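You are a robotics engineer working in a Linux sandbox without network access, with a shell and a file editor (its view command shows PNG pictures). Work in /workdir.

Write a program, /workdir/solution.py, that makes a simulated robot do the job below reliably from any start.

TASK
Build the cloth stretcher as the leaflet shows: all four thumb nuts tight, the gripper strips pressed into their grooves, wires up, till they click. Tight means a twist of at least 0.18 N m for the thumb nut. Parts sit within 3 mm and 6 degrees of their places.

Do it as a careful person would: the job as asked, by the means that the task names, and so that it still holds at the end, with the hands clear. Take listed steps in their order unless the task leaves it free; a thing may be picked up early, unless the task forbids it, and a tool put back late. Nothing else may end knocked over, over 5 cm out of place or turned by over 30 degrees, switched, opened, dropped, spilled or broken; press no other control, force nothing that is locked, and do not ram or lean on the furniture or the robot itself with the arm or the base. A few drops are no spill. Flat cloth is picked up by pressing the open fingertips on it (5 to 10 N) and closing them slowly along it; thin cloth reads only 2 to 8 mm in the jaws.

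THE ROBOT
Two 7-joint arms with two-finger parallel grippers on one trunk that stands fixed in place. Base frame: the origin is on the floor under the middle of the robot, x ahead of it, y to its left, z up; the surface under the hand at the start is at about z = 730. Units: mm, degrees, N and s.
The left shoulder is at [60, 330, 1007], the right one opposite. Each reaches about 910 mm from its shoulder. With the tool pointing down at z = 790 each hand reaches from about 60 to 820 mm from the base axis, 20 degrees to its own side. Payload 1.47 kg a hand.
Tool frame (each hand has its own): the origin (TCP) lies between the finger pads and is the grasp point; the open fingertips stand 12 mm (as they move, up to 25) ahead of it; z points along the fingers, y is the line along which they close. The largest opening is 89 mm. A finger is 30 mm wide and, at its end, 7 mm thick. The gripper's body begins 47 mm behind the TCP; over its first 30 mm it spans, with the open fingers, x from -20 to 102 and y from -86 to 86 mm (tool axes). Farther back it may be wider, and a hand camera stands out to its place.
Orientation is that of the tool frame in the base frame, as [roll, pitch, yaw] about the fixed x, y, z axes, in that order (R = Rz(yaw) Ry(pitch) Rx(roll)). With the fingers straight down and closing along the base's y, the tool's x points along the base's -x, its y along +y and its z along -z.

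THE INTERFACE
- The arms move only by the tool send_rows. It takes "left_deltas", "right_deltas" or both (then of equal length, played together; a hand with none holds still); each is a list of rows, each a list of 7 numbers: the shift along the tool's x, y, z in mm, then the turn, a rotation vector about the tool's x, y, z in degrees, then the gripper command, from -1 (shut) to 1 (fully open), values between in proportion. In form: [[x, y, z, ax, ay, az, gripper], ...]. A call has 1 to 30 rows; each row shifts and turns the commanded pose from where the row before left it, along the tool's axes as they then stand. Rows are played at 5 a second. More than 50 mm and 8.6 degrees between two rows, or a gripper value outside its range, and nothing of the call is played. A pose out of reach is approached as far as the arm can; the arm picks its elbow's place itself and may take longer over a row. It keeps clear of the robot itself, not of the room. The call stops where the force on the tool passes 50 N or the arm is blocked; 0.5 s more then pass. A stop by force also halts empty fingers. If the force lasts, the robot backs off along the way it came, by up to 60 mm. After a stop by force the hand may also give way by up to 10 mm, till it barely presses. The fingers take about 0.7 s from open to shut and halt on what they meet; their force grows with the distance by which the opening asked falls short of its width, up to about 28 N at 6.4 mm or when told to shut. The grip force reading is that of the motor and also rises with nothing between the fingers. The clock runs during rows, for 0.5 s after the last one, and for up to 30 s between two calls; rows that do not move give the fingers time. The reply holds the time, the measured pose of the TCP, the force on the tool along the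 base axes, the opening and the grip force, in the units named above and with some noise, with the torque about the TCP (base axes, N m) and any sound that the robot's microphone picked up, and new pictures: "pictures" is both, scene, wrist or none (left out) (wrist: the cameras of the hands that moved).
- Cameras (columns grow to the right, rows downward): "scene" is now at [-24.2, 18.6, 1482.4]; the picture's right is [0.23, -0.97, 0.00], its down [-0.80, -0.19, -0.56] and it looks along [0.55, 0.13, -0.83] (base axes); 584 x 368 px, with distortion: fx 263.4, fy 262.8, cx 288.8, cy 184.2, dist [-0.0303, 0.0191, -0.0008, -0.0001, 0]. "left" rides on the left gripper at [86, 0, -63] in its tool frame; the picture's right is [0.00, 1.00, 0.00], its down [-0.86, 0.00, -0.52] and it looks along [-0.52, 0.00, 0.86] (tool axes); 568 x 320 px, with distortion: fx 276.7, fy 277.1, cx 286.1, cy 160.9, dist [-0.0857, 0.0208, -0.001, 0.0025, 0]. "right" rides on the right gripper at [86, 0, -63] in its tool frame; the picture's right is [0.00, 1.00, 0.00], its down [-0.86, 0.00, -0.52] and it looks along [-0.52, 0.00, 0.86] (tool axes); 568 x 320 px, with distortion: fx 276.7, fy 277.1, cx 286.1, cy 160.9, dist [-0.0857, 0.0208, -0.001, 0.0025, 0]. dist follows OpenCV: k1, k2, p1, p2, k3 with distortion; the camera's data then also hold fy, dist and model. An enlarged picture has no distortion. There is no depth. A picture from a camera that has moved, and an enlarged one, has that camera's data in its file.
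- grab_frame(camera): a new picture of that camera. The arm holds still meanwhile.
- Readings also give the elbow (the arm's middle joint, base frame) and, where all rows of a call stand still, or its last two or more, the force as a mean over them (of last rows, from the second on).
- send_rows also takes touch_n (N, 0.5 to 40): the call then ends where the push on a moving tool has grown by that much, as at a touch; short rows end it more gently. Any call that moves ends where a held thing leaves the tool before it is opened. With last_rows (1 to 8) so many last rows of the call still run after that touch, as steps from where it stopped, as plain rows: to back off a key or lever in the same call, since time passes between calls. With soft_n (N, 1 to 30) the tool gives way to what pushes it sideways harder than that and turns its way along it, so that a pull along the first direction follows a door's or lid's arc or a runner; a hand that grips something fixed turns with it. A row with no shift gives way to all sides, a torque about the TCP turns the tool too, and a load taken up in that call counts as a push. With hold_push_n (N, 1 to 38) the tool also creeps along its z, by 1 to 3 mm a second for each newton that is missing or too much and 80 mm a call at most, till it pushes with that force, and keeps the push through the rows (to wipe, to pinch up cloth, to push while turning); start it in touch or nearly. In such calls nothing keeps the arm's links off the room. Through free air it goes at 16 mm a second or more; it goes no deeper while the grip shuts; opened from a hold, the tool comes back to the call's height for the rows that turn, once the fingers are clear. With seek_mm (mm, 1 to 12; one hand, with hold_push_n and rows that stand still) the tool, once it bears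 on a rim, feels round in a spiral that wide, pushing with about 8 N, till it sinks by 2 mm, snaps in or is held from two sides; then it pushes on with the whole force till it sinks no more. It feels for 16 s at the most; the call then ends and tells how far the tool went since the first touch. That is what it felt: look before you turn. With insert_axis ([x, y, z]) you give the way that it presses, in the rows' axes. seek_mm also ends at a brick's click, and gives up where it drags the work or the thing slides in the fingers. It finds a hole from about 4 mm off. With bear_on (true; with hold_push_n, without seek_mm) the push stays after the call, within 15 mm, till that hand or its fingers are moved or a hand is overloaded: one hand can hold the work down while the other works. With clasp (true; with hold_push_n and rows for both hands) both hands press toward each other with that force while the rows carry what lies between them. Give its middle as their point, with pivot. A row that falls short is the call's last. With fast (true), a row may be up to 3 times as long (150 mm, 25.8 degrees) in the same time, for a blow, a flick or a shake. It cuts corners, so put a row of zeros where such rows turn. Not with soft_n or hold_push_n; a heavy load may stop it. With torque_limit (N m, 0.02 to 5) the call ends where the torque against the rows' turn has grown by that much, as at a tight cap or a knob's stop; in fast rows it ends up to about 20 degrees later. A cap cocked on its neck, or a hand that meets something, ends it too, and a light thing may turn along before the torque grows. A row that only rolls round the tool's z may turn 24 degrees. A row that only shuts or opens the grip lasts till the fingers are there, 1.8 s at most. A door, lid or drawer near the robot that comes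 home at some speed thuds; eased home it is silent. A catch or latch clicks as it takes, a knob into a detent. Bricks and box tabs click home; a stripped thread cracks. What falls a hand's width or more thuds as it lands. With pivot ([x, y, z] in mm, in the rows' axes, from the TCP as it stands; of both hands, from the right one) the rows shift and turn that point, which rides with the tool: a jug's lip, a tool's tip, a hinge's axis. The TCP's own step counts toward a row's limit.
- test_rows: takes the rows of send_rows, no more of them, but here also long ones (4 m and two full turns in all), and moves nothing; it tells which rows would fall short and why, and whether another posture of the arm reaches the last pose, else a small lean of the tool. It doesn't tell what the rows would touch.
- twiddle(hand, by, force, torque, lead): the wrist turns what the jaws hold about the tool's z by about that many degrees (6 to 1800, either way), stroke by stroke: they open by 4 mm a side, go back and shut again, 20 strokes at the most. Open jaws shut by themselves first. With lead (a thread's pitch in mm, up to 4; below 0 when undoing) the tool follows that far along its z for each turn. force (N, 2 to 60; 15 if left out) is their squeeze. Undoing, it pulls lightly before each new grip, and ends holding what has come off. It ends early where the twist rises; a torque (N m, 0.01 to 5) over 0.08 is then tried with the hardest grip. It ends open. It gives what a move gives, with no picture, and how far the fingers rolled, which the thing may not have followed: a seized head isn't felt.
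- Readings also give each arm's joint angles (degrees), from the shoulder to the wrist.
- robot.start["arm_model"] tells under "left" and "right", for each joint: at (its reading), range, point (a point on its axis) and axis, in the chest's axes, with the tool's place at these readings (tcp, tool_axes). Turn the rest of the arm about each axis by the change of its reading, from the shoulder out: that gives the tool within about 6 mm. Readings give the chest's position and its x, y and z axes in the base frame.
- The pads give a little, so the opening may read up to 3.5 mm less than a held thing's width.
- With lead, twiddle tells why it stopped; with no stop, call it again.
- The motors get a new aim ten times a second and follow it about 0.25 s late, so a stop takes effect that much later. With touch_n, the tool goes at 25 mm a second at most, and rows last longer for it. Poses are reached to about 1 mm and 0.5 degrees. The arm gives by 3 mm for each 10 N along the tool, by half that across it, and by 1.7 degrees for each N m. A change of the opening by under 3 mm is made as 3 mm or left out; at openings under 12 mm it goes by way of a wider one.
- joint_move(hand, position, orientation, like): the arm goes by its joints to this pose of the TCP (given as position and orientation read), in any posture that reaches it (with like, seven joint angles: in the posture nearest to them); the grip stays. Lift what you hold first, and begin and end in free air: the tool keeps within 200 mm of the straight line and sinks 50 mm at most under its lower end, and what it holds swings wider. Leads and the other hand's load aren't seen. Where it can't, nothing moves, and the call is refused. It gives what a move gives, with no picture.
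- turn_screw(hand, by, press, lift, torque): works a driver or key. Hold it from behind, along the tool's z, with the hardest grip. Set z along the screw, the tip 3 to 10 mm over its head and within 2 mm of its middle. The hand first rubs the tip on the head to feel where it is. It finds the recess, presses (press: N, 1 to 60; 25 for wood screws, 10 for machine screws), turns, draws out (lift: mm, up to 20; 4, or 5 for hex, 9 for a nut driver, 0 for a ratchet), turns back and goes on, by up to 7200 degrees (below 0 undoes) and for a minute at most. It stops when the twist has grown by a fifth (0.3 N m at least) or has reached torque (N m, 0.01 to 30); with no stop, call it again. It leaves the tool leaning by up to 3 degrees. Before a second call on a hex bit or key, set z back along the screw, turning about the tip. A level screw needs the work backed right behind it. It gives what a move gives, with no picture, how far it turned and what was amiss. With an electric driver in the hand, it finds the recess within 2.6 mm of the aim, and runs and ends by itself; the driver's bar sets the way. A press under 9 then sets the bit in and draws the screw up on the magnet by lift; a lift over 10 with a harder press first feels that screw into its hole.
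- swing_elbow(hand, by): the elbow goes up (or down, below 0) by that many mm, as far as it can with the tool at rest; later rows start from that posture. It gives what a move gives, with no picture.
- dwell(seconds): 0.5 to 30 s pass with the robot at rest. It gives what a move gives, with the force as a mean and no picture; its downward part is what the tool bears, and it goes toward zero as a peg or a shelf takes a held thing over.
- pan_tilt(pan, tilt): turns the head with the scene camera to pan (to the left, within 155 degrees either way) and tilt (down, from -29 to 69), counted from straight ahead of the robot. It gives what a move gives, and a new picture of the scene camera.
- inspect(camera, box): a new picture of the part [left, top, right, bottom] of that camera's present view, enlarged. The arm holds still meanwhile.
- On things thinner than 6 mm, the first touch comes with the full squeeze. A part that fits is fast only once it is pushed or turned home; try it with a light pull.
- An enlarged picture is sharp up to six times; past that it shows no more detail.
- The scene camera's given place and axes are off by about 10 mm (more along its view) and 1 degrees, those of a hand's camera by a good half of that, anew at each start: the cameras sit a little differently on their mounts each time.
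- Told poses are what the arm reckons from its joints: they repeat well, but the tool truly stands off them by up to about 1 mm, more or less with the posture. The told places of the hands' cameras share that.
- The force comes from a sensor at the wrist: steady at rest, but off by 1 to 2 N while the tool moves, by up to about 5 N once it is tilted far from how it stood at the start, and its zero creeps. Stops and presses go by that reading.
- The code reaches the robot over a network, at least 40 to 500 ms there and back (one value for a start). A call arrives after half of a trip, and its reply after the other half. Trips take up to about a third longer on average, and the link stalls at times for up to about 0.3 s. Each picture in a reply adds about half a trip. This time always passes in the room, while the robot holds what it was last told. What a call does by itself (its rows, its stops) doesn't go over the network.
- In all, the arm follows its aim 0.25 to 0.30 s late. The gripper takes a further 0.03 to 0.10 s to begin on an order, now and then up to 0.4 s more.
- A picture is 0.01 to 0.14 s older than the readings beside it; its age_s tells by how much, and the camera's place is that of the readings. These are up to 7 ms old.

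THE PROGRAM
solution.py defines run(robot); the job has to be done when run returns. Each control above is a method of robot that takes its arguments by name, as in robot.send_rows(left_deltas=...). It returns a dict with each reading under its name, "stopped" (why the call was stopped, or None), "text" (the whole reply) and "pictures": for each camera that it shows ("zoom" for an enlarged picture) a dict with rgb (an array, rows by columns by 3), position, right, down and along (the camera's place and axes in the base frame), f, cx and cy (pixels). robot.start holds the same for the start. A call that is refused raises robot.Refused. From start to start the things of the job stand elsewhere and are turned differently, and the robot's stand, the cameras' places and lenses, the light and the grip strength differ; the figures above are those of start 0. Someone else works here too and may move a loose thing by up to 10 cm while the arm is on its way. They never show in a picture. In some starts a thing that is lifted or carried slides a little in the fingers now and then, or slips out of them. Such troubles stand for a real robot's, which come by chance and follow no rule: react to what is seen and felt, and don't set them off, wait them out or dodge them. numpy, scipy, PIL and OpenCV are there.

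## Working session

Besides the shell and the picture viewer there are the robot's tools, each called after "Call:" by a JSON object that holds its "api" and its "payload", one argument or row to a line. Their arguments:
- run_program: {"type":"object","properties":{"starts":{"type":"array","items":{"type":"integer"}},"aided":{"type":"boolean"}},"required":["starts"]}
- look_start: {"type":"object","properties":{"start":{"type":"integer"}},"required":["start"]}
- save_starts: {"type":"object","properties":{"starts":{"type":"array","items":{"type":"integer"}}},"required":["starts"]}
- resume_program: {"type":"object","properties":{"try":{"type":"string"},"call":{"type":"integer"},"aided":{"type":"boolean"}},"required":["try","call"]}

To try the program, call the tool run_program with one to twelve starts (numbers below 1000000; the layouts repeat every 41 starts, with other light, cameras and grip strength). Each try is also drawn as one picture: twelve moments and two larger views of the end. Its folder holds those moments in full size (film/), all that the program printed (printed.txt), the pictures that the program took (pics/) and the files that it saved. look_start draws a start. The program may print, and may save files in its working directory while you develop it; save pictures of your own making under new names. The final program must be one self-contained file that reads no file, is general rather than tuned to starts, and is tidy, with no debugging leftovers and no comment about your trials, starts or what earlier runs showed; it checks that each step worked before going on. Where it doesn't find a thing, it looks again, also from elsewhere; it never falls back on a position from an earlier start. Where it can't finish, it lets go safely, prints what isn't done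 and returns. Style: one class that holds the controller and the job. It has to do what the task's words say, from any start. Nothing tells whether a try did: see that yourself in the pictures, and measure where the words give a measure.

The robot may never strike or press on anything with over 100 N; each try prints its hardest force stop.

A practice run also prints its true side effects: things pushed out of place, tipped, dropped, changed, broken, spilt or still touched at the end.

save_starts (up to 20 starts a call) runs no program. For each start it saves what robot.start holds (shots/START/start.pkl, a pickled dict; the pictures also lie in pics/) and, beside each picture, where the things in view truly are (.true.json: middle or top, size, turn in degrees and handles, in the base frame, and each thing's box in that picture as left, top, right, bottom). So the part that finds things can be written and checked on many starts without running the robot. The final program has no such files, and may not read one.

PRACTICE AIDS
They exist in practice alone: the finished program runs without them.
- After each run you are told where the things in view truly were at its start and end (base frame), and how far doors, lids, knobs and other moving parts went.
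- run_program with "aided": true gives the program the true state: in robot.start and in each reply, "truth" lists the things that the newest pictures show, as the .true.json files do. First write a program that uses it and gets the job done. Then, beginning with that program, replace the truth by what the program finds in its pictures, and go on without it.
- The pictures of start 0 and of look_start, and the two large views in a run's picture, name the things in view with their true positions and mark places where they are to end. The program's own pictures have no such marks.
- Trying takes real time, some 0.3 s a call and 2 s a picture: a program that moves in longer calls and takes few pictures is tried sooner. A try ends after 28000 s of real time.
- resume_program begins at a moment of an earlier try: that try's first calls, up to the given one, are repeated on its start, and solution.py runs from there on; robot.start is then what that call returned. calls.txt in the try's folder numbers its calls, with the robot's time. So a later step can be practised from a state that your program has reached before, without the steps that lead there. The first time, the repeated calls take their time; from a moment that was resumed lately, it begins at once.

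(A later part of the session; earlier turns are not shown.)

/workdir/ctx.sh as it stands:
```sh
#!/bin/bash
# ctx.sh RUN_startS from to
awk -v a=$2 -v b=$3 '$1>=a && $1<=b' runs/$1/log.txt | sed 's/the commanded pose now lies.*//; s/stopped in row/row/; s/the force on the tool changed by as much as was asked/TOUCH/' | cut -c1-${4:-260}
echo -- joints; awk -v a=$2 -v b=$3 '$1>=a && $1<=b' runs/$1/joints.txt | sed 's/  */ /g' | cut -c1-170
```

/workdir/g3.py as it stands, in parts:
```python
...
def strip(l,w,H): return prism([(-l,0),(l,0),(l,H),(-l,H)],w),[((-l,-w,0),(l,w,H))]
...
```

View /tmp/a.png

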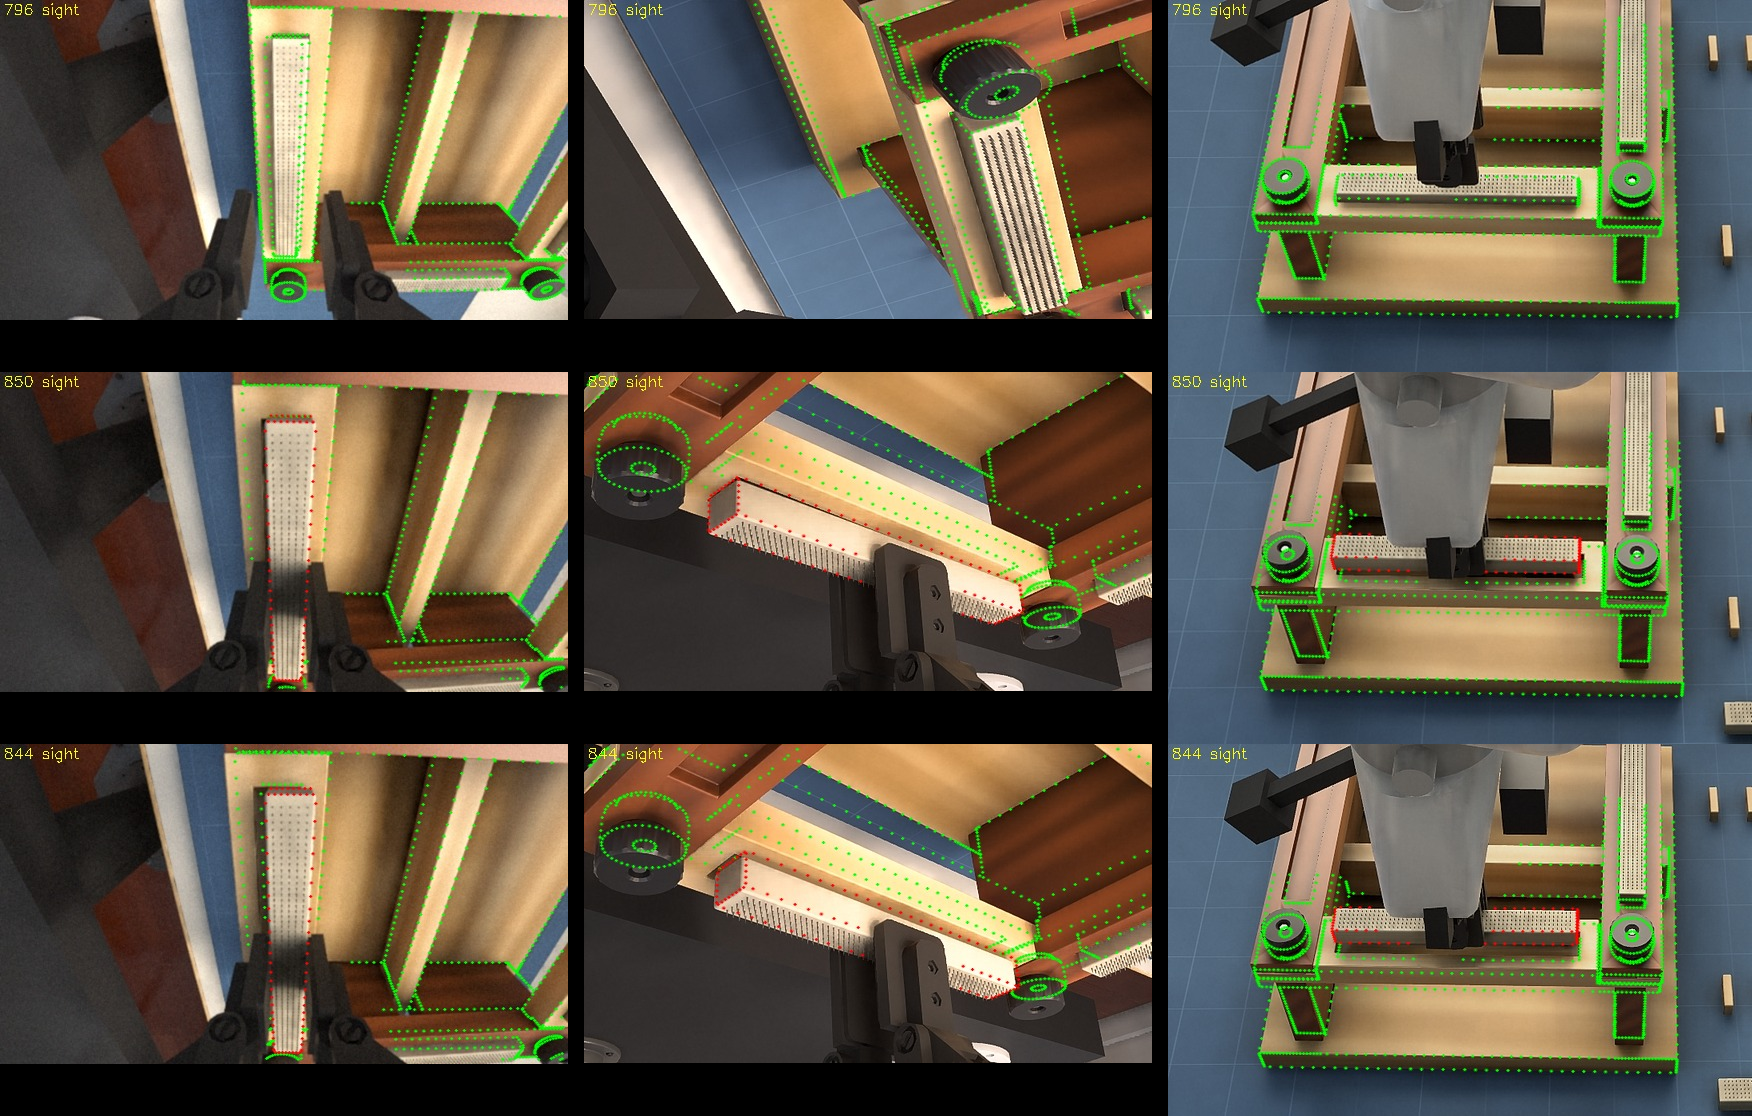

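```bash
cd /workdir && cat src/40_pick.py
```

```text
    # ------------------------------------------------------------ planning grasps

    @staticmethod
    def grasps(kind, pose):
        """Ways to take a part from its upper side, each with the tool's pose in the part's frame, the cheapest first."""
        shape, hold = SHAPES[kind], HOLDS[kind]
        middle = pose @ shift(*shape.middle)
        if kind == 'nut':
            flat = abs(pose[2, 2]) > .99
            yaws = range(0, 360, 15) if flat else heading(pose[:3, 2]) + np.array([0, 180])
            sides, width = [shift(*middle[:3, 3]) @ turn(z=yaw) for yaw in yaws], shape.size[1]
            heights, half = hold.heights, 7 * abs(pose[2, 2]) + 13 * norm(pose[:2, 2]) * (.6 if abs(pose[2, 2]) > .3 else 1)
        else:
            roll = max((0, 90, 180, 270), key=lambda roll: (middle @ turn(x=roll))[2, 2])
            sides = [middle @ turn(x=roll) @ turn(z=yaw) for yaw in (0, 180)]
            width, half = shape.size[[2, 1] if roll % 180 else [1, 2]] / (1, 2)
            heights = (3, 6, 9) if roll % 180 else hold.heights
        options = []
        ends = () if kind == 'nut' else (-.42 * shape.size[0], .42 * shape.size[0])
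        shallow = (2 * half - 7,) if kind != 'nut' and 2 * half > max(heights) + 10 else ()
        steepest = 60 if kind == 'nut' else 48
        for spot, (rank, height), lean in itertools.product(hold.spots + ends, enumerate(heights + shallow), range(-steepest, steepest + 1, 12)):
            tip = min(height, max(2 * half - 6, 3)) - half + 16 * abs(np.sin(np.radians(lean)))
            ahead = 11 * np.clip(lean / 24, -1, 1) * (kind == 'nut')
            local = shift(spot - ahead, 0, tip) @ turn(y=lean) @ FINGERS_DOWN @ shift(z=-fingertip(width))
            for side in sides:
                tool = inverse(pose) @ side @ local
                if side is sides[0] and gap(placed((tool, gripper_boxes(width + 8)[-5:])), placed((np.eye(4), shape.bulk))) < 3:
                    break
                options.append(Record(tool=tool, width=width, firm=spot not in ends and height not in shallow,
                                      cost=(spot / 45) ** 2 + .4 * rank + 2 * (height in shallow) + abs(lean) / 24 + (lean / 30) ** 2))
        return sorted(options, key=lambda grasp: grasp.cost)

    def effort(self, hand, pose, width, obstacles, rise=0., twist_limit=150):
        """What it costs to work at this pose with the jaws this wide; infinite if out of reach or in the way of things."""
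        strain = max(self.strain(hand, shift(z=up) @ pose, twist_limit) for up in {0, rise})
        if strain == np.inf:
            return strain
        spans = gripper_boxes(width)
        spans[:, 0, 2] -= 40
        other = gap(placed((pose, spans)), self.parked[OTHER[hand]], 50)
        tips, body = gap(placed((pose, spans[:2])), obstacles, 5), gap(placed((pose, spans[2:])), obstacles, 15)
        return strain + (15 - body) / 10 + (50 - other) / 30 if tips > .9 and body > 3 and other > 0 else np.inf

    def pick_effort(self, hand, pose, grasp, obstacles):
        """The cost of taking a part that lies in this pose, and the opening to come with."""
        for room, extra in ((14, 0), (7, .7)):
            cost = self.effort(hand, pose @ grasp.tool, grasp.width + room, obstacles)
            if cost < np.inf:
                return cost + extra, grasp.width + room
        return np.inf, None

    def open_places(self, kind):
        taken = [part.place for part in self.parts if part.kind == kind and part.carrier == 'base']
        return [place for place in PLACES[kind] if all(apart(place, other)[0] > 1 for other in taken)]

    def best_place(self, hand, kind, grasp, obstacles):
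        """The easiest of the open places for a part in this grasp: its cost and the part's pose on the base."""
        options = [(np.inf, None)]
        if grasp.firm and -grasp.tool[2, 2] > (.98 if kind == 'nut' else .6) and abs(grasp.tool[2, 1]) < .1:
            for place in self.open_places(kind):
                yaws = [-self.polar(hand, self.base.pose @ place @ grasp.tool)[5]] if kind == 'nut' else (0, 180)
                for yaw in yaws:
                    tool = self.base.pose @ place @ shift(z=1.5) @ turn(z=yaw) @ grasp.tool
                    cost = self.effort(hand, tool, grasp.width + 8, obstacles, HOLDS[kind].depth + 12)
                    options.append((cost, place @ turn(z=yaw)))
        return min(options, key=lambda option: option[0])

    def direct_plan(self, part, pose):
        """The best hand and grasp to take a part from this pose straight to a place, or None."""
        obstacles, best = self.obstacles([part]), None
        for grasp, hand in itertools.product(self.grasps(part.kind, pose), HANDS):
            if best and grasp.cost >= best.cost:
                break
            if self.strain(hand, pose @ grasp.tool) < np.inf:
                cost = grasp.cost + self.best_place(hand, part.kind, grasp, obstacles)[0]
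                if cost < (best.cost if best else np.inf):
                    effort, opening = self.pick_effort(hand, pose, grasp, obstacles)
                    if cost + effort < (best.cost if best else np.inf):
                        best = Plan(hand, grasp, opening, cost + effort)
        return best

    def pick_plans(self, part, pose, extra=()):
        """All ways to take a part up from this pose, roughly the best first."""
        obstacles = self.obstacles([part], extra)
        for grasp, hand in itertools.product(self.grasps(part.kind, pose), HANDS):
            effort, opening = self.pick_effort(hand, pose, grasp, obstacles)
            if effort < np.inf:
                yield Plan(hand, grasp, opening, grasp.cost + effort)

    def loose_plans(self, part):
        """Ways to take a bar with the jaws level and askew to it, so that it falls into line as they close."""
        obstacles, body = self.obstacles([part]), placed((part.pose, part.shape.bulk))
        roll = wrap(np.degrees(np.arctan2(part.pose[2, 1], part.pose[2, 2])), 90)
        level = part.pose @ shift(*part.shape.middle) @ turn(x=-roll) @ shift(*-part.shape.middle)
        for grasp, skew, hand in itertools.product(self.grasps(part.kind, level), (0, 15, -15, 30, -30, 45, -45), HANDS):
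            pivot = apply(level @ grasp.tool, (0, 0, fingertip(grasp.width)))
            pose = shift(*pivot) @ turn(z=skew) @ shift(*-pivot) @ level
            tool = pose @ grasp.tool
            if self.strain(hand, tool) < np.inf and gap(placed((shift(z=9) @ pose, part.shape.bulk)), obstacles, 1) > 0:
                openings = (width for width in np.arange(grasp.width + 10, OPEN, 6)
                            if gap(placed((tool @ shift(z=9), gripper_boxes(width)[:2])), body, 5) > 3)
                opening = next(openings, None)
                if opening and (effort := self.effort(hand, tool, opening, obstacles)) < np.inf:
                    yield Plan(hand, grasp, opening, grasp.cost + effort + abs(skew) / 20, inverse(part.pose) @ pose)

    def free_spots(self, part):
        """Level poses on the mat with room around the part, those between the hands first."""
        obstacles, spots = self.obstacles([part], self.building_site(part.kind)), []
        room = part.shape.bulk + [[-16], [16]]
        room[:, :, 2] = 1.5, 60
        here = inverse(self.mat.pose) @ self.pose_of(part)
        nearby = [shift(*here[:2, 3]) @ turn(z=heading(here[:3, 0])) @ shift(0, y) for y in (14, -14, 11, -11, 20, -20)]
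        depth, yaws = (100, (0,)) if part.kind == 'nut' else (150, (0, 45, 90, 135))
        grid = [shift(x, y) @ turn(z=yaw) for x in range(-depth, depth + 1, 25) for y in range(-425, 426, 25) for yaw in yaws]
        grid.sort(key=lambda spot: max(norm((apply(self.mat.pose, spot[:3, 3]) - self.shoulder[hand])[:2]) for hand in HANDS))
        for spot in (nearby if part.kind == 'brace' else []) + grid:
            pose = self.mat.pose @ shift(z=8) @ spot
            overhang = abs(apply(spot, [(s * .3 * part.shape.size[0], 0, 0) for s in (-1, 1)]))[:, :2] - (160, 435)
            if overhang.max() <= 0 and gap(placed((pose, room)), obstacles, 1) > 0:
                spots.append(pose)
        return spots

    @staticmethod
    def rests(kind, grasp):
        """Costs and poses over a spot in which a part in this grasp can be let go. A tilted nut falls flat by itself."""
        axis = unit(grasp.tool[:3, 1] * (1, 1, 0)) if kind == 'nut' else np.array([1., 0, 0])
        hand = gripper_boxes(grasp.width + 10)
        for angle in (0, 30, -30, 90, -90, 180) if kind == 'nut' else (0, 90, -90, 180):
            rest = turn(*angle * axis) @ shift(*-SHAPES[kind].middle)
            tool, underside = rest @ grasp.tool, lowest(rest, SHAPES[kind].bulk)
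            drop = max(0, underside - lowest(tool, hand[:2]) + 1.5)
            if tool[2, 2] < -.45 and abs(tool[2, 1]) < .5 and drop < 6 and lowest(tool, hand[2:]) > underside - drop + 3:
                yield (angle / 20) ** 2 + drop / 2 + 6 * (1 + tool[2, 2]), shift(z=drop - underside) @ rest

    def way_down(self, part, plans, good=lambda pose: True):
        """One of the plans and a pose on a free spot to lay the part down in: upright and such that good(pose), or handy to turn further."""
        def turning_grasps(rest):
            return [grasp for grasp in self.grasps(part.kind, rest) if part.kind != 'nut'
                    or any(turned[2, 2] > rest[2, 2] + .5 for _, turned in self.rests(part.kind, grasp))][:12]

        options = sorted(((plan.cost + cost, plan, rest) for plan in plans for cost, rest in self.rests(part.kind, plan.grasp)),
                         key=lambda option: option[0])
        options = [option for option in options if option[0] < options[0][0] + 6]
        options = [option for hand in HANDS for option in [option for option in options if option[1].hand == hand][:5]]
        options = [(plan, rest, turning_grasps(rest) if rest[2, 2] < .8 else None) for _, plan, rest in sorted(options, key=lambda option: option[0])]
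        obstacles, spots = self.obstacles([part]), self.free_spots(part)
        good_spot = functools.cache(lambda k: good(spots[k]))
        for limit, k, (plan, rest, grasps) in itertools.product((1.5, 4), range(min(len(spots), 160)), options):
            poses = [spots[k] @ turn(z=yaw) @ rest for yaw in range(0, 360, 45 if part.kind == 'nut' else 180)]
            efforts = [self.effort(plan.hand, pose @ plan.grasp.tool, plan.grasp.width + 10, obstacles, 25) for pose in poses]
            for effort, pose in sorted(zip(efforts, poses), key=lambda option: option[0]):
                if effort < limit and (good_spot(k) if grasps is None else any(
                        self.pick_effort(hand, pose, grasp, obstacles)[0] < limit for grasp in grasps for hand in HANDS)):
                    return plan, pose
        return None, None

    # ------------------------------------------------------------ taking up and putting down

    def take(self, part, plan):
        """Takes a part up: the grip, a short lift and a look at how it sits."""
        hand = plan.hand
        self.park(OTHER[hand])
        part.origin = part.pose @ plan.askew
        self.seize(part, plan)
        self.lift(hand)
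        self.feel(hand, self.snap(hand))

    def lift(self, hand):
        """Lifts the held part straight up; if something is over it, first back along the fingers or along its length."""
        def room(step):
            path = [step / 2 + 4 * UP] + [step + height * UP for height in (4, 20, 40, 60, 80)]
            return min(-1, *[self.clearance(hand, shift(*point) @ start, obstacles) for point in path])

        start, obstacles, along = self.aim[hand], self.obstacles(), self.pose_of(self.held[hand])[:3, 0]
        step = max(0 * UP, -55 * start[:3, 2], *[distance * along for distance in (25, -25, 50, -50)], key=room)
        if step.any():
            self.line(hand, shift(*step + 4 * UP) @ start, (5, 3), touch_n=15)
        self.back_off(hand, shift(z=30) @ self.aim[hand], (8, 3))

    def seize(self, part, plan):
        """Grips a part after a last look and a guarded approach."""
        hand, grasp = plan.hand, plan.grasp
        self.grip[hand] = 2 * plan.opening / OPEN - 1
        self.travel(hand, self.pose_of(part) @ plan.askew @ grasp.tool @ shift(z=-55))
        view, before = self.snap(hand), part.pose
        result = self.fit([view], [part], [(part, (1.2, 1.2, .6, .5, .5, .7))], (3, 2, 1.2, .8))[0]
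        self.note('seize', result, self.tint([view], part))
        if result.share < .3 or result.share + self.tint([view], part) < .85:
            part.pose = before
            raise Trouble(f'the {part.kind} is no longer where it was')
        goal = self.pose_of(part) @ plan.askew @ grasp.tool
        self.close_on(hand, goal, grasp.width, part.kind)
        part.pose = inverse(grasp.tool)
        part.pose[[0, 2], 3] -= (inverse(goal) @ self.tool(hand))[[0, 2], 3]
        part.carrier, part.grasp, self.held[hand] = hand, grasp, part

    def reach_in(self, hand, goal, kind):
        """Moves the open fingers in around something, ready to stop at a touch."""
        self.line(hand, goal @ shift(z=-24))
        if self.line(hand, goal, (5, 3), touch_n=7)['stopped'] and apart(self.tool(hand), goal)[0] > 2:
            self.line(hand, goal @ shift(z=-55))
            self.give_up(hand, goal, f'the fingers met something beside the {kind}')

    def close_on(self, hand, goal, width, kind):
        opening = self.width(hand)
        self.reach_in(hand, goal, kind)
        self.set_jaws(hand, 0)
        if not -4.5 < self.width(hand) - width < 4:
            self.set_jaws(hand, max(opening, self.width(hand) + 8))
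            self.line(hand, goal @ shift(z=-55))
            self.give_up(hand, goal, f'the fingers did not close well on the {kind}')

    def back_off(self, hand, pose, pace=(12, 4)):
        """A straight move to a pose, or as near to it as the arm reaches."""
        self.line(hand, self.reachable(hand, pose), pace)

    def feel(self, hand, view):
        """Checks how the held part sits between the pads, and follows it if it has slid."""
        part = self.held[hand]
        share = self.fit([view], [part], [(part, (.6, .3, .6, .3, .3, .3))], (2, 1.4, 1, .7))[0].share
        for sigma in (1.5, 5):
            if share < .65:
                before = part.pose
                self.search([view], part, np.eye(3), (sigma, .2, .7 * sigma, .2, sigma, .2))
                better = self.fit([view], [part], [(part, (1, .3, 1, .3, 1, .3))], (1.5, 1, .7))[0].share
                share, part.pose = (better, part.pose) if better > share + .15 else (share, before)
        self.follow_slide([view], part)
        part.grasp = Record(tool=inverse(part.pose), width=part.grasp.width, firm=part.grasp.firm, cost=0.)

    def follow_slide(self, views, part):
        """Looks for a tall held part further out along the fingers, and takes that pose if it fits clearly better."""
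        def merit():
            return self.search(views, part, np.eye(3), (.2, .1, .2, .1, .2, .1)) + self.fit(views, [part], [], (.7,))[0].share

        if part.kind in SMALL:
            return
        start, fingers = part.pose, placed((np.eye(4), gripper_boxes(part.grasp.width - 6)[:2]))
        options = [(merit() + .35, 0, start)]
        for slide in range(3, 40, 6):
            if gap(placed((shift(z=slide - 3) @ start, part.shape.bulk)), fingers) < 0:
                part.pose = shift(z=slide) @ start
                self.search(views, part, np.eye(3), (3, .2, 2.5, .2, 4, .2))
                self.fit(views, [part], [(part, (1, .3, 1, .3, 1, .3))], (1.5, 1, .7))
                options.append((merit(), slide, part.pose))
        part.pose = max(options)[2]

    def carry(self, hand, pose):
        """Brings the held part to a pose. A tall one may slide far on the way, so it is looked at before the last of its descent."""
        part = self.held[hand]
        if part.kind not in SMALL:
            self.travel(hand, self.reachable(hand, shift(z=part.shape.size[2] / 2) @ pose @ inverse(part.pose)))
            self.feel(hand, self.snap(hand))
        self.travel(hand, pose @ inverse(part.pose))

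    def let_go(self, hand, carrier=None, room=10):
        """Opens the jaws a little and backs away along the fingers."""
        part, tool = self.held[hand], self.tool(hand)
        self.releases.append((part.kind, self.pose_of(part)[:3, 3]))
        part.pose = (inverse(self.base.pose) if carrier else np.eye(4)) @ tool @ part.pose
        part.carrier, self.held[hand] = carrier, None
        self.set_jaws(hand, part.grasp.width + room)
        self.back_off(hand, self.aim[hand] @ shift(z=-48))

    def put_down(self, hand, pose):
        """Sets the held part down in this pose."""
        part = self.held[hand]
        self.carry(hand, shift(z=20) @ pose)
        self.feel(hand, self.snap(hand))
        goal = pose @ inverse(part.pose)
        self.line(hand, shift(z=10) @ goal)
        self.line(hand, shift(z=-1.5) @ goal, (3, 3), touch_n=3)
        self.let_go(hand)
        part.sure = False

    def set_aside(self, hand, good=lambda pose: True):
        """Lays the held part down on a free spot."""
        part = self.held[hand]
        plans = [Plan(hand, part.grasp)]
        poses = self.way_down(part, plans, good)[1], self.way_down(part, plans)[1], part.origin
        self.put_down(hand, next(pose for pose in poses if pose is not None))

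    def move_aside(self, part, good):
        """Lays a part down anew, the right way up or nearer to that, and such that good(pose); tells whether there was a way."""
        if part.kind != 'nut' and part.pose[2, 2] < .5 and self.roll_over(part, good):
            return True
        plans = list(self.pick_plans(part, part.pose))
        askew = itertools.islice(self.loose_plans(part), 40) if part.kind != 'nut' and all(plan.cost > 4 for plan in plans) else ()
        plan, pose = self.way_down(part, [*plans, *askew], good)
        if plan:
            self.take(part, plan)
            self.put_down(plan.hand, pose)
        return plan is not None or (not plans and self.drag(part))

    def fingertip_poses(self, point):
        """Poses that set the shut fingertips down on a point, each with a cost."""
        for yaw, lean in itertools.product(range(0, 360, 30), (0, 12, -12, 24, -24, 40, -40)):
            pose = point @ turn(z=yaw) @ turn(y=lean) @ FINGERS_DOWN @ shift(-13 * np.sign(lean), 0, -fingertip(0))
            yield abs(lean) / 12 + abs(wrap(yaw, 180)) / 90, pose

    def drags(self, part):
        """Ways to draw a part over the ground, the best first: hand, pose of the shut fingertips, step, and whether they go behind it.

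        They press on its top unless that would topple it.
        """
        obstacles, middle, sizes = self.obstacles([part]), apply(part.pose, part.shape.middle), part.shape.size
        height = abs(part.pose[2, 2]) * sizes[2] + norm(part.pose[2, int(part.kind != 'nut'):2]) * sizes[1]
        top = shift(*middle + height / 2 * UP) @ turn(z=heading(part.pose[:3, 0]))
        now, options = gap(placed((part.pose, part.shape.bulk)), obstacles), []
        tall = part.kind != 'nut' and height > .8 * abs(part.pose[2, 1:3]) @ sizes[:0:-1]
        for distance, angle in itertools.product((20, 40, 70), range(0, 360, 90 if tall else 45)):
            step = distance * (top @ turn(z=angle))[:3, 0]
            way = [placed((shift(*share * step + 2 * UP) @ part.pose, part.shape.bulk)) for share in (.25, .5, .75, 1)]
            inward = self.ground(middle + 2 * step) > self.table or step @ (self.mat.pose[:3, 3] - middle) > 0
            if inward and min(gap(body, obstacles) for body in way) > min(now, 0) - 1:
                plans = itertools.islice(self.pick_plans(part, shift(*step) @ part.pose), 4)
                far = min(norm(middle + step - shoulder) for shoulder in self.shoulder.values())
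                options.append((min((plan.cost for plan in plans), default=far / 20) + distance / 40, len(options), step, tall and angle % 180 > 0))
        for _, _, step, behind in sorted(options):
            points = [shift(*(4 - height) * UP - back * unit(step)) @ top for back in (20, 28, 36)] if behind else [top]
            stages = (0, self.obstacles() if behind else obstacles), (.5, obstacles), (1, obstacles)
            touches = [(cost + k / 2 + sum(self.effort(hand, shift(*share * step) @ pose, 0, things) for share, things in stages), hand, pose)
                       for k, point in enumerate(points) for cost, pose in self.fingertip_poses(point) for hand in HANDS]
            cost, hand, pose = min(touches, key=lambda touch: touch[0])
            if cost < np.inf:
                yield hand, pose, step, behind

    def drag(self, part):
        """Draws a part that cannot be gripped into the open; tells whether there was a way."""
        way = next(self.drags(part), None)
        if not way:
            return False
        hand, pose, step, behind = way
        self.park(OTHER[hand])
        self.grip[hand] = -1.
        self.travel(hand, pose @ shift(z=-50))
        if behind:
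            self.reach_in(hand, pose, part.kind)
            self.line(hand, shift(*step) @ pose, (4, 2), touch_n=10)
        else:
            self.line(hand, shift(z=6) @ pose)
            if self.line(hand, shift(z=-8) @ pose, (2, 2), touch_n=3)['stopped']:
                rows = self.still(hand, 4) + self.rows(hand, [self.aim[hand], shift(*step) @ self.aim[hand]], (4, 2))
                self.send(hand, rows, hold_push_n=5, insert_axis=(-pose[2, :3]).tolist())
        part.pose, part.sure = shift(*.7 * (self.tool(hand) - pose)[:2, 3]) @ part.pose, False
        self.back_off(hand, shift(z=6) @ self.aim[hand] @ shift(z=-45))
        return True

    def handovers(self, part, plan):
        """Ways to pass a bar to the other hand a quarter turn nearer to upright: cost, the bar's pose and the other's grasp."""
        giver, taker, obstacles = plan.hand, OTHER[plan.hand], self.obstacles([part])
        faces = [turn(x=roll) for roll in (0, 90, -90, 180)]
        first = min(faces, key=lambda face: face[:3, 2] @ plan.grasp.tool[:3, 2])
        second = next(face for face in faces if abs(face[:3, 2] @ first[:3, 2]) < .5)
        fingers = placed((plan.grasp.tool, gripper_boxes(plan.grasp.width + 14)))
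        grasps = [grasp for grasp in self.grasps(part.kind, inverse(second)) if grasp.firm
                  and gap(placed((grasp.tool, gripper_boxes(grasp.width + 14))), fingers) > 10][:4]
        sides = [np.array([0, s * SIDE[giver], 1]) / np.sqrt(2) for s in (1, -1)]
        normals = [first[:3, 2], second[:3, 2]]
        slant = frame(np.c_[(*sides, np.cross(*sides))] @ np.c_[(*normals, np.cross(*normals))].T, 0)
        for grasp, x, y, z, yaw in itertools.product(grasps, (400, 480), (-120, 0, 120), (80, 190), (-20, 0, 20)):
            pose = shift(x, y, self.table + z) @ turn(z=yaw) @ slant
            tools = (giver, pose @ plan.grasp.tool), (taker, pose @ grasp.tool)
            cost = grasp.cost + z / 100 + sum(self.strain(hand, tool) + (self.polar(hand, tool)[5] / 120) ** 2 for hand, tool in tools)
            if cost < np.inf and gap(placed((pose, part.shape.bulk), *[(tool, gripper_boxes(50)) for _, tool in tools]), obstacles) > 25:
                yield cost, pose, grasp

    def roll_over(self, part, good):
        """Turns a bar that lies on its side or back by passing it from hand to hand; tells whether there was a way."""
        plans = sorted(self.pick_plans(part, part.pose), key=lambda plan: plan.cost)[:16]
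        options = [(plan.cost + cost, plan, pose, grasp) for plan in plans for cost, pose, grasp in self.handovers(part, plan)]
        if not options:
            return False
        _, plan, pose, grasp = min(options, key=lambda option: option[0])
        giver, taker = plan.hand, OTHER[plan.hand]
        self.take(part, plan)
        self.travel(giver, pose @ inverse(part.pose))
        self.feel(giver, self.snap(giver))
        self.seize(part, Plan(taker, grasp, grasp.width + 14))
        self.held[giver] = None
        self.set_jaws(giver, plan.grasp.width + 14)
        self.back_off(giver, self.aim[giver] @ shift(z=-70))
        self.park(giver)
        self.feel(taker, self.snap(taker))
        self.set_aside(taker, good)
        return True
```

```bash
cd /workdir && grep -H "TROUBLE" runs/03[3-8]_*/log.txt | sed 's/.*TROUBLE //' | sed 's/left\|right/X/' | sort | uniq -c | sort -rn; grep -H -B1 "does not sit" runs/03[3-8]_*/log.txt | cut -c1-170; python - <<'E'
import re,glob,numpy as np
for kind,tag in(('nut','TIGHTEN'),('strip','PRESS')):
    R=[]
    for f in glob.glob('runs/03[3-8]_*/log.txt'):
        mode=None
        for l in open(f):
            if ' ADD ' in l: mode=None
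            if l.strip().endswith(('TIGHTEN','PRESS')): mode=l.split()[-1]
            m=re.match(r'\d+ t\d+ confirm \{share=(\S+) count=(\d+)\} (.*)',l)
            if m and mode==tag:
                e=np.array(re.findall(r'-?\d+\.?\d*',m[3]),float).reshape(2,3);R.append((float(m[1]),abs(e[:,:2]).max(),e[:,2].max()))
    R=np.array(R);print(kind,len(R),'share',np.percentile(R[:,0],[0,1,5,50]),'off',np.percentile(R[:,1],[50,95,99,100]),'z',np.percentile(R[:,2],[50,95,99,100]))
E
```

```text
     33 dropped on purpose
     19 no nut lies where one was seen
     17 there is no way to take the strip to its place
     16 the fingers did not close well on the nut
      9 the nut is no longer where it was
      9 the base does not show where it was
      8 the nut slipped out of the fingers
      8 no loose strip is in sight
      6 the brace slipped out of the fingers
      5 the strip does not sit in its place
      5 the nut does not get tight
      4 the strip slipped out of the fingers
      4 no strip lies where one was seen
      3 the side rail slipped out of the fingers
      3 the fingers did not close well on the strip
      3 the X hand does not reach its goal
      3 no loose cross rail is in sight
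      2 the strip does not click
      2 the fingers did not close well on the cross rail
      2 the cross rail slipped out of the fingers
      2 the cheek slipped out of the fingers
      2 the brace is no longer where it was
      1 there is no way to take the cross rail to its place
      1 the strip does not go into its place
      1 the side rail is no longer where it was
      1 the nut does not sit in its place
      1 the fingers met something beside the nut
      1 the fingers met something beside the brace
runs/034_start51/log.txt-1088 t2502 confirm {share=0.65 count=172} [[-0.54 -1.69 3.87] [-0.59 -4.65 1.75]]
runs/034_start51/log.txt:1088 t2502 TROUBLE the strip does not sit in its place
--
runs/034_start51/log.txt-1153 t2590 confirm {share=0.65 count=170} [[-0.52 -1.94 3.78] [-0.56 -4.62 1.97]]
runs/034_start51/log.txt:1153 t2590 TROUBLE the strip does not sit in its place
--
runs/035_start24/log.txt-658 t1532 confirm {share=0.74 count=207} [[0.51 1.79 3.85] [0.51 2.02 3.53]]
runs/035_start24/log.txt:658 t1532 TROUBLE the strip does not sit in its place
--
runs/035_start24/log.txt-788 t1721 confirm {share=0.72 count=93} [[-5.86 -9. -2.17] [-6.13 -3.17 -8.5 ]]
runs/035_start24/log.txt:788 t1721 TROUBLE the strip does not sit in its place
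--
runs/038_start24/log.txt-796 t1782 confirm {share=0.70 count=208} [[ 1.09 2.59 -0.99] [ 1.08 3.73 0.67]]
runs/038_start24/log.txt:796 t1782 TROUBLE the strip does not sit in its place
--
runs/038_start90/log.txt-918 t4130 confirm {share=0.66 count=138} [[ 0.48 -2.62 -0.67] [ 0.48 -2.48 -0.8 ]]
runs/038_start90/log.txt:918 t4130 TROUBLE the nut does not sit in its place
nut 359 share [0.66  0.67  0.729 0.85 ] off [0.45  1.46  2.151 2.62 ] z [2.82   6.412  6.7536 7.09  ]
strip 202 share [0.65   0.7002 0.79   0.93  ] off [0.59   1.489  4.6111 9.    ] z [1.28   2.0475 3.7697 3.87  ]
```

```bash
cd /workdir && ./ctx.sh 034_start51 1070 1090 250 | grep -v "^1... \(left\|right\)"; echo; ./ctx.sh 035_start24 640 660 250| grep -v "^... \(left\|right\)"; echo; ./ctx.sh 035_start24 760 790 250| grep -v "^... \(left\|right\)"; grep -H -B8 "does not click" runs/03[3-8]_*/log.txt | grep "pressed\|click" | cut -c1-200
```

```text
1078 t2480 seated? strip {share=0.56 count=108} 0.91
1078 t2480 stock 2.16 st[ 690 -300]0.90 3
1078 t2480 PRESS
1081 t2490 sight {share=0.82 count=144} part [-0.41 0.09 0.22 0.03 0.22 0.03] base [-0.16 1.16 -0.01] ends [[-0.34 0.89 1.11] [-0.34 0.5 1.46]] tilt 0.00 0.00 sh 0.87 0.00 0.61 0.80 0.78 0.92 0.89 0.72 0.00 0.00 0.84 0.81 0.70 0.98 0.82
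1081 t2490 confirm {share=0.82 count=144} [[-0.34 0.89 1.11] [-0.34 0.5 1.46]]
1084 t2498 pressed  [-0.4 0.1 -0.1 -0.02 -0.05 -0.01] [-0.18 0.15 -7.45]
1088 t2502 sight {share=0.65 count=172} part [ 3.86 -0.22 1.53 -1. 0.86 -1.06] base [-0.03 0.06 0.02] ends [[-0.54 -1.69 3.87] [-0.59 -4.65 1.75]] tilt 0.00 0.00 sh 0.89 0.67 0.82 0.85 0.70 0.90 0.92 0.73 0.00 0.00 0.86 0.90 0.75 0.96 0.65
1088 t2502 confirm {share=0.65 count=172} [[-0.54 -1.69 3.87] [-0.59 -4.65 1.75]]
1088 t2502 TROUBLE the strip does not sit in its place
-- joints

641 t1501  > send_rows {'touch_n': 7} row 5 (right hand): TOUCH; 
641 t1501 insert 1 5.91 [[1.04 0.03 5.66] [1.04 0.25 6.16]] [[0.07 0.18] [0.07 0.23]] [-0.4 -0.1 1.9 0.08 0.03 0.02] push
644 t1501 sight {share=0.95 count=219} part [-0.04 0.01 -0.03 -0.02 -0.07 -0.03] base [-0.1 -0.02 -0.01] ends [[ 0.99 -0.08 5.95] [ 0.99 0.22 6.33]] tilt 0.00 0.00 sh 0.93 0.95 0.89 0.84 0.87 0.91 0.91 0.96 0.00 1.00 0.84 0.81
645 t1520  > send_rows {'hold_push_n': 8, 'seek_mm': 3, 'insert_axis': [-0.00523596383141958, 0.001745304441368924, 0.9999847691815925]} the right tool went since the first touch: [-2.7, 0.8, -4.0]
645 t1520 insert 2 1.73 [[2.02 3.38 0.32] [1.98 1.96 3.14]] [[0.07 0.21] [0.07 0.25]] [-3.4 -3.9 11. -0.09 -0.01 0.04] feel
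648 t1520 sight {share=0.84 count=166} part [-0.05 -0.08 -1.07 -0.03 -0.55 0.08] base [-2.17 2.2 -0.78] ends [[-1.64 0.37 1.96] [-1.65 0.67 3.43]] tilt 0.00 0.00 sh 0.94 0.98 0.97 0.84 0.89 0.90 0.94 0.95 0.00 0.00 0.84 0.75
653 t1525 sight {share=0.94 count=233} part [-0.49 0.85 2.8 0.07 -1.27 0.01] base [0.04 0.29 0.06] ends [[0.85 0.47 2.71] [0.85 0.5 2.89]] tilt 0.00 0.00 sh 0.94 0.97 0.73 0.91 1.00 0.92 0.91 0.96 0.00 0.84 0.88 0.77 0.94
653 t1525 confirm {share=0.94 count=233} [[0.85 0.47 2.71] [0.85 0.5 2.89]]
653 t1525 PRESS
658 t1532 sight {share=0.74 count=207} part [-1.42 -0.34 0.89 -0.2 1.67 0.08] base [-0.31 0.31 0.04] ends [[0.51 1.79 3.85] [0.51 2.02 3.53]] tilt 0.00 0.00 sh 0.96 0.93 0.66 0.80 1.00 0.93 0.86 0.82 0.00 0.83 0.82 0.60 0.73
658 t1532 confirm {share=0.74 count=207} [[0.51 1.79 3.85] [0.51 2.02 3.53]]
658 t1532 TROUBLE the strip does not sit in its place
-- joints

761 t1677 watch [ 542.36 -3.58 1056.3 -20.88 -6.04 87.12]
764 t1677 sight {share=0.85 count=223} part [-1.69 0.13 -2.66 0.04 1.31 0.27] base [-0.69 0.23 0.14] ends [[ 2.34 1.24 22.4 ] [ 2.3 0.1 19.25]] tilt 0.00 0.00 sh 0.98 1.00 0.91 0.91 0.95 0.97 0.98 0.92 0.83 0.81 0.92 0.00 0.00 0.94
767 t1684  > send_rows {'touch_n': 4} row 6 (right hand): TOUCH; 
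767 t1684 insert 0 5.60 [[-0.53 0.01 4.85] [-0.54 0.34 6.34]] [[-0.33 -0.3 ] [-0.33 0.18]] [ 0.1 -0.3 0.8 0.03 0.04 0.01] aim
770 t1684 sight {share=0.76 count=208} part [ 0.2 -0.05 -0.11 -0.04 -0.3 -0.03] base [ 0.26 -0.04 0.02] ends [[-0.72 -0.34 4.77] [-0.74 0.01 6.99]] tilt 0.00 0.00 sh 1.00 1.00 0.95 0.90 0.99 0.94 1.00 0.91 0.87 0.79 0.92 0.00 0.00 0.98
772 t1688  > send_rows {'touch_n': 7} row 6 (right hand): TOUCH; 
772 t1688 insert 1 5.60 [[-1.14 -0.09 4.99] [-1.14 -0.02 6.22]] [[-0.31 -0.25] [-0.31 0.22]] [-0.2 0.2 0.8 0.01 0.04 0.04] push
775 t1688 sight {share=0.76 count=199} part [ 0.12 0. -0.03 -0.01 -0.84 -0.06] base [-0.2 -0.06 0. ] ends [[-1.26 0.01 3.87] [-1.3 0.2 7.1 ]] tilt 0.00 0.00 sh 0.99 0.93 0.98 0.90 0.98 0.93 0.98 0.92 0.83 0.78 0.86 0.00 0.00 0.99
776 t1707  > send_rows {'hold_push_n': 8, 'seek_mm': 3, 'insert_axis': [-0.01570731731182068, -0.005235317883555824, 0.9998629264201789]} the right tool went since the first touch: [-0.3, 0.4, -1.1]
776 t1707 insert 2 2.52 [[-1.67 -1.63 1.39] [-1.71 1.04 3.65]] [[-0.28 -0.24] [-0.28 0.23]] [-0.2 -6.8 8.5 -0.05 0.06 -0.52] feel
779 t1707 sight {share=0.78 count=187} part [-0.87 0.3 0.84 0.04 -0.34 0.19] base [ 0.27 -0.62 -0.14] ends [[-1.65 -1.63 0.35] [-1.71 0.9 3.39]] tilt 0.00 0.00 sh 0.99 0.93 0.96 0.92 0.96 1.00 0.98 0.93 0.88 0.84 1.00 0.00 0.00 0.96
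784 t1712 sight {share=0.71 count=227} part [-0.99 1.07 -1.17 3.01 -1.98 0.17] base [-0.01 0.2 -0.01] ends [[-0.97 -1.26 2.5 ] [-1.17 -0.72 -4.83]] tilt 0.00 0.00 sh 0.99 0.93 0.98 0.88 0.95 0.97 0.98 0.90 0.86 0.83 0.83 0.00 0.45 0.99 0.71
784 t1712 confirm {share=0.71 count=227} [[-0.97 -1.26 2.5 ] [-1.17 -0.72 -4.83]]
784 t1712 PRESS
788 t1721 sight {share=0.72 count=93} part [-5.1 4.92 -4.17 -0.36 -2.39 2.05] base [-1.47 -0.08 0.02] ends [[-5.86 -9. -2.17] [-6.13 -3.17 -8.5 ]] tilt 0.00 0.00 sh 0.98 0.94 0.00 0.93 0.95 0.98 1.00 0.95 0.83 0.84 0.00 0.57 0.60 0.95 0.73
788 t1721 confirm {share=0.72 count=93} [[-5.86 -9. -2.17] [-6.13 -3.17 -8.5 ]]
788 t1721 TROUBLE the strip does not sit in its place
-- joints
runs/034_start51/log.txt-1062 t2468 pressed  [ 5.6 0.3 12.2 -0.14 0.07 0.08] [10.82 0.65 -8.44]
runs/034_start51/log.txt:1066 t2471 TROUBLE the strip does not click
runs/034_start51/log.txt-1116 t2541 pressed  [-0.5 -0.5 0.2 0.08 -0.06 0.03] [ 0.61 0.06 -7.21]
runs/034_start51/log.txt-1127 t2558 pressed  [ 0.3 -0.4 -0.2 0.05 0.04 -0.01] [ 0.01 0.36 -9.74]
runs/034_start51/log.txt:1131 t2562 TROUBLE the strip does not click
```

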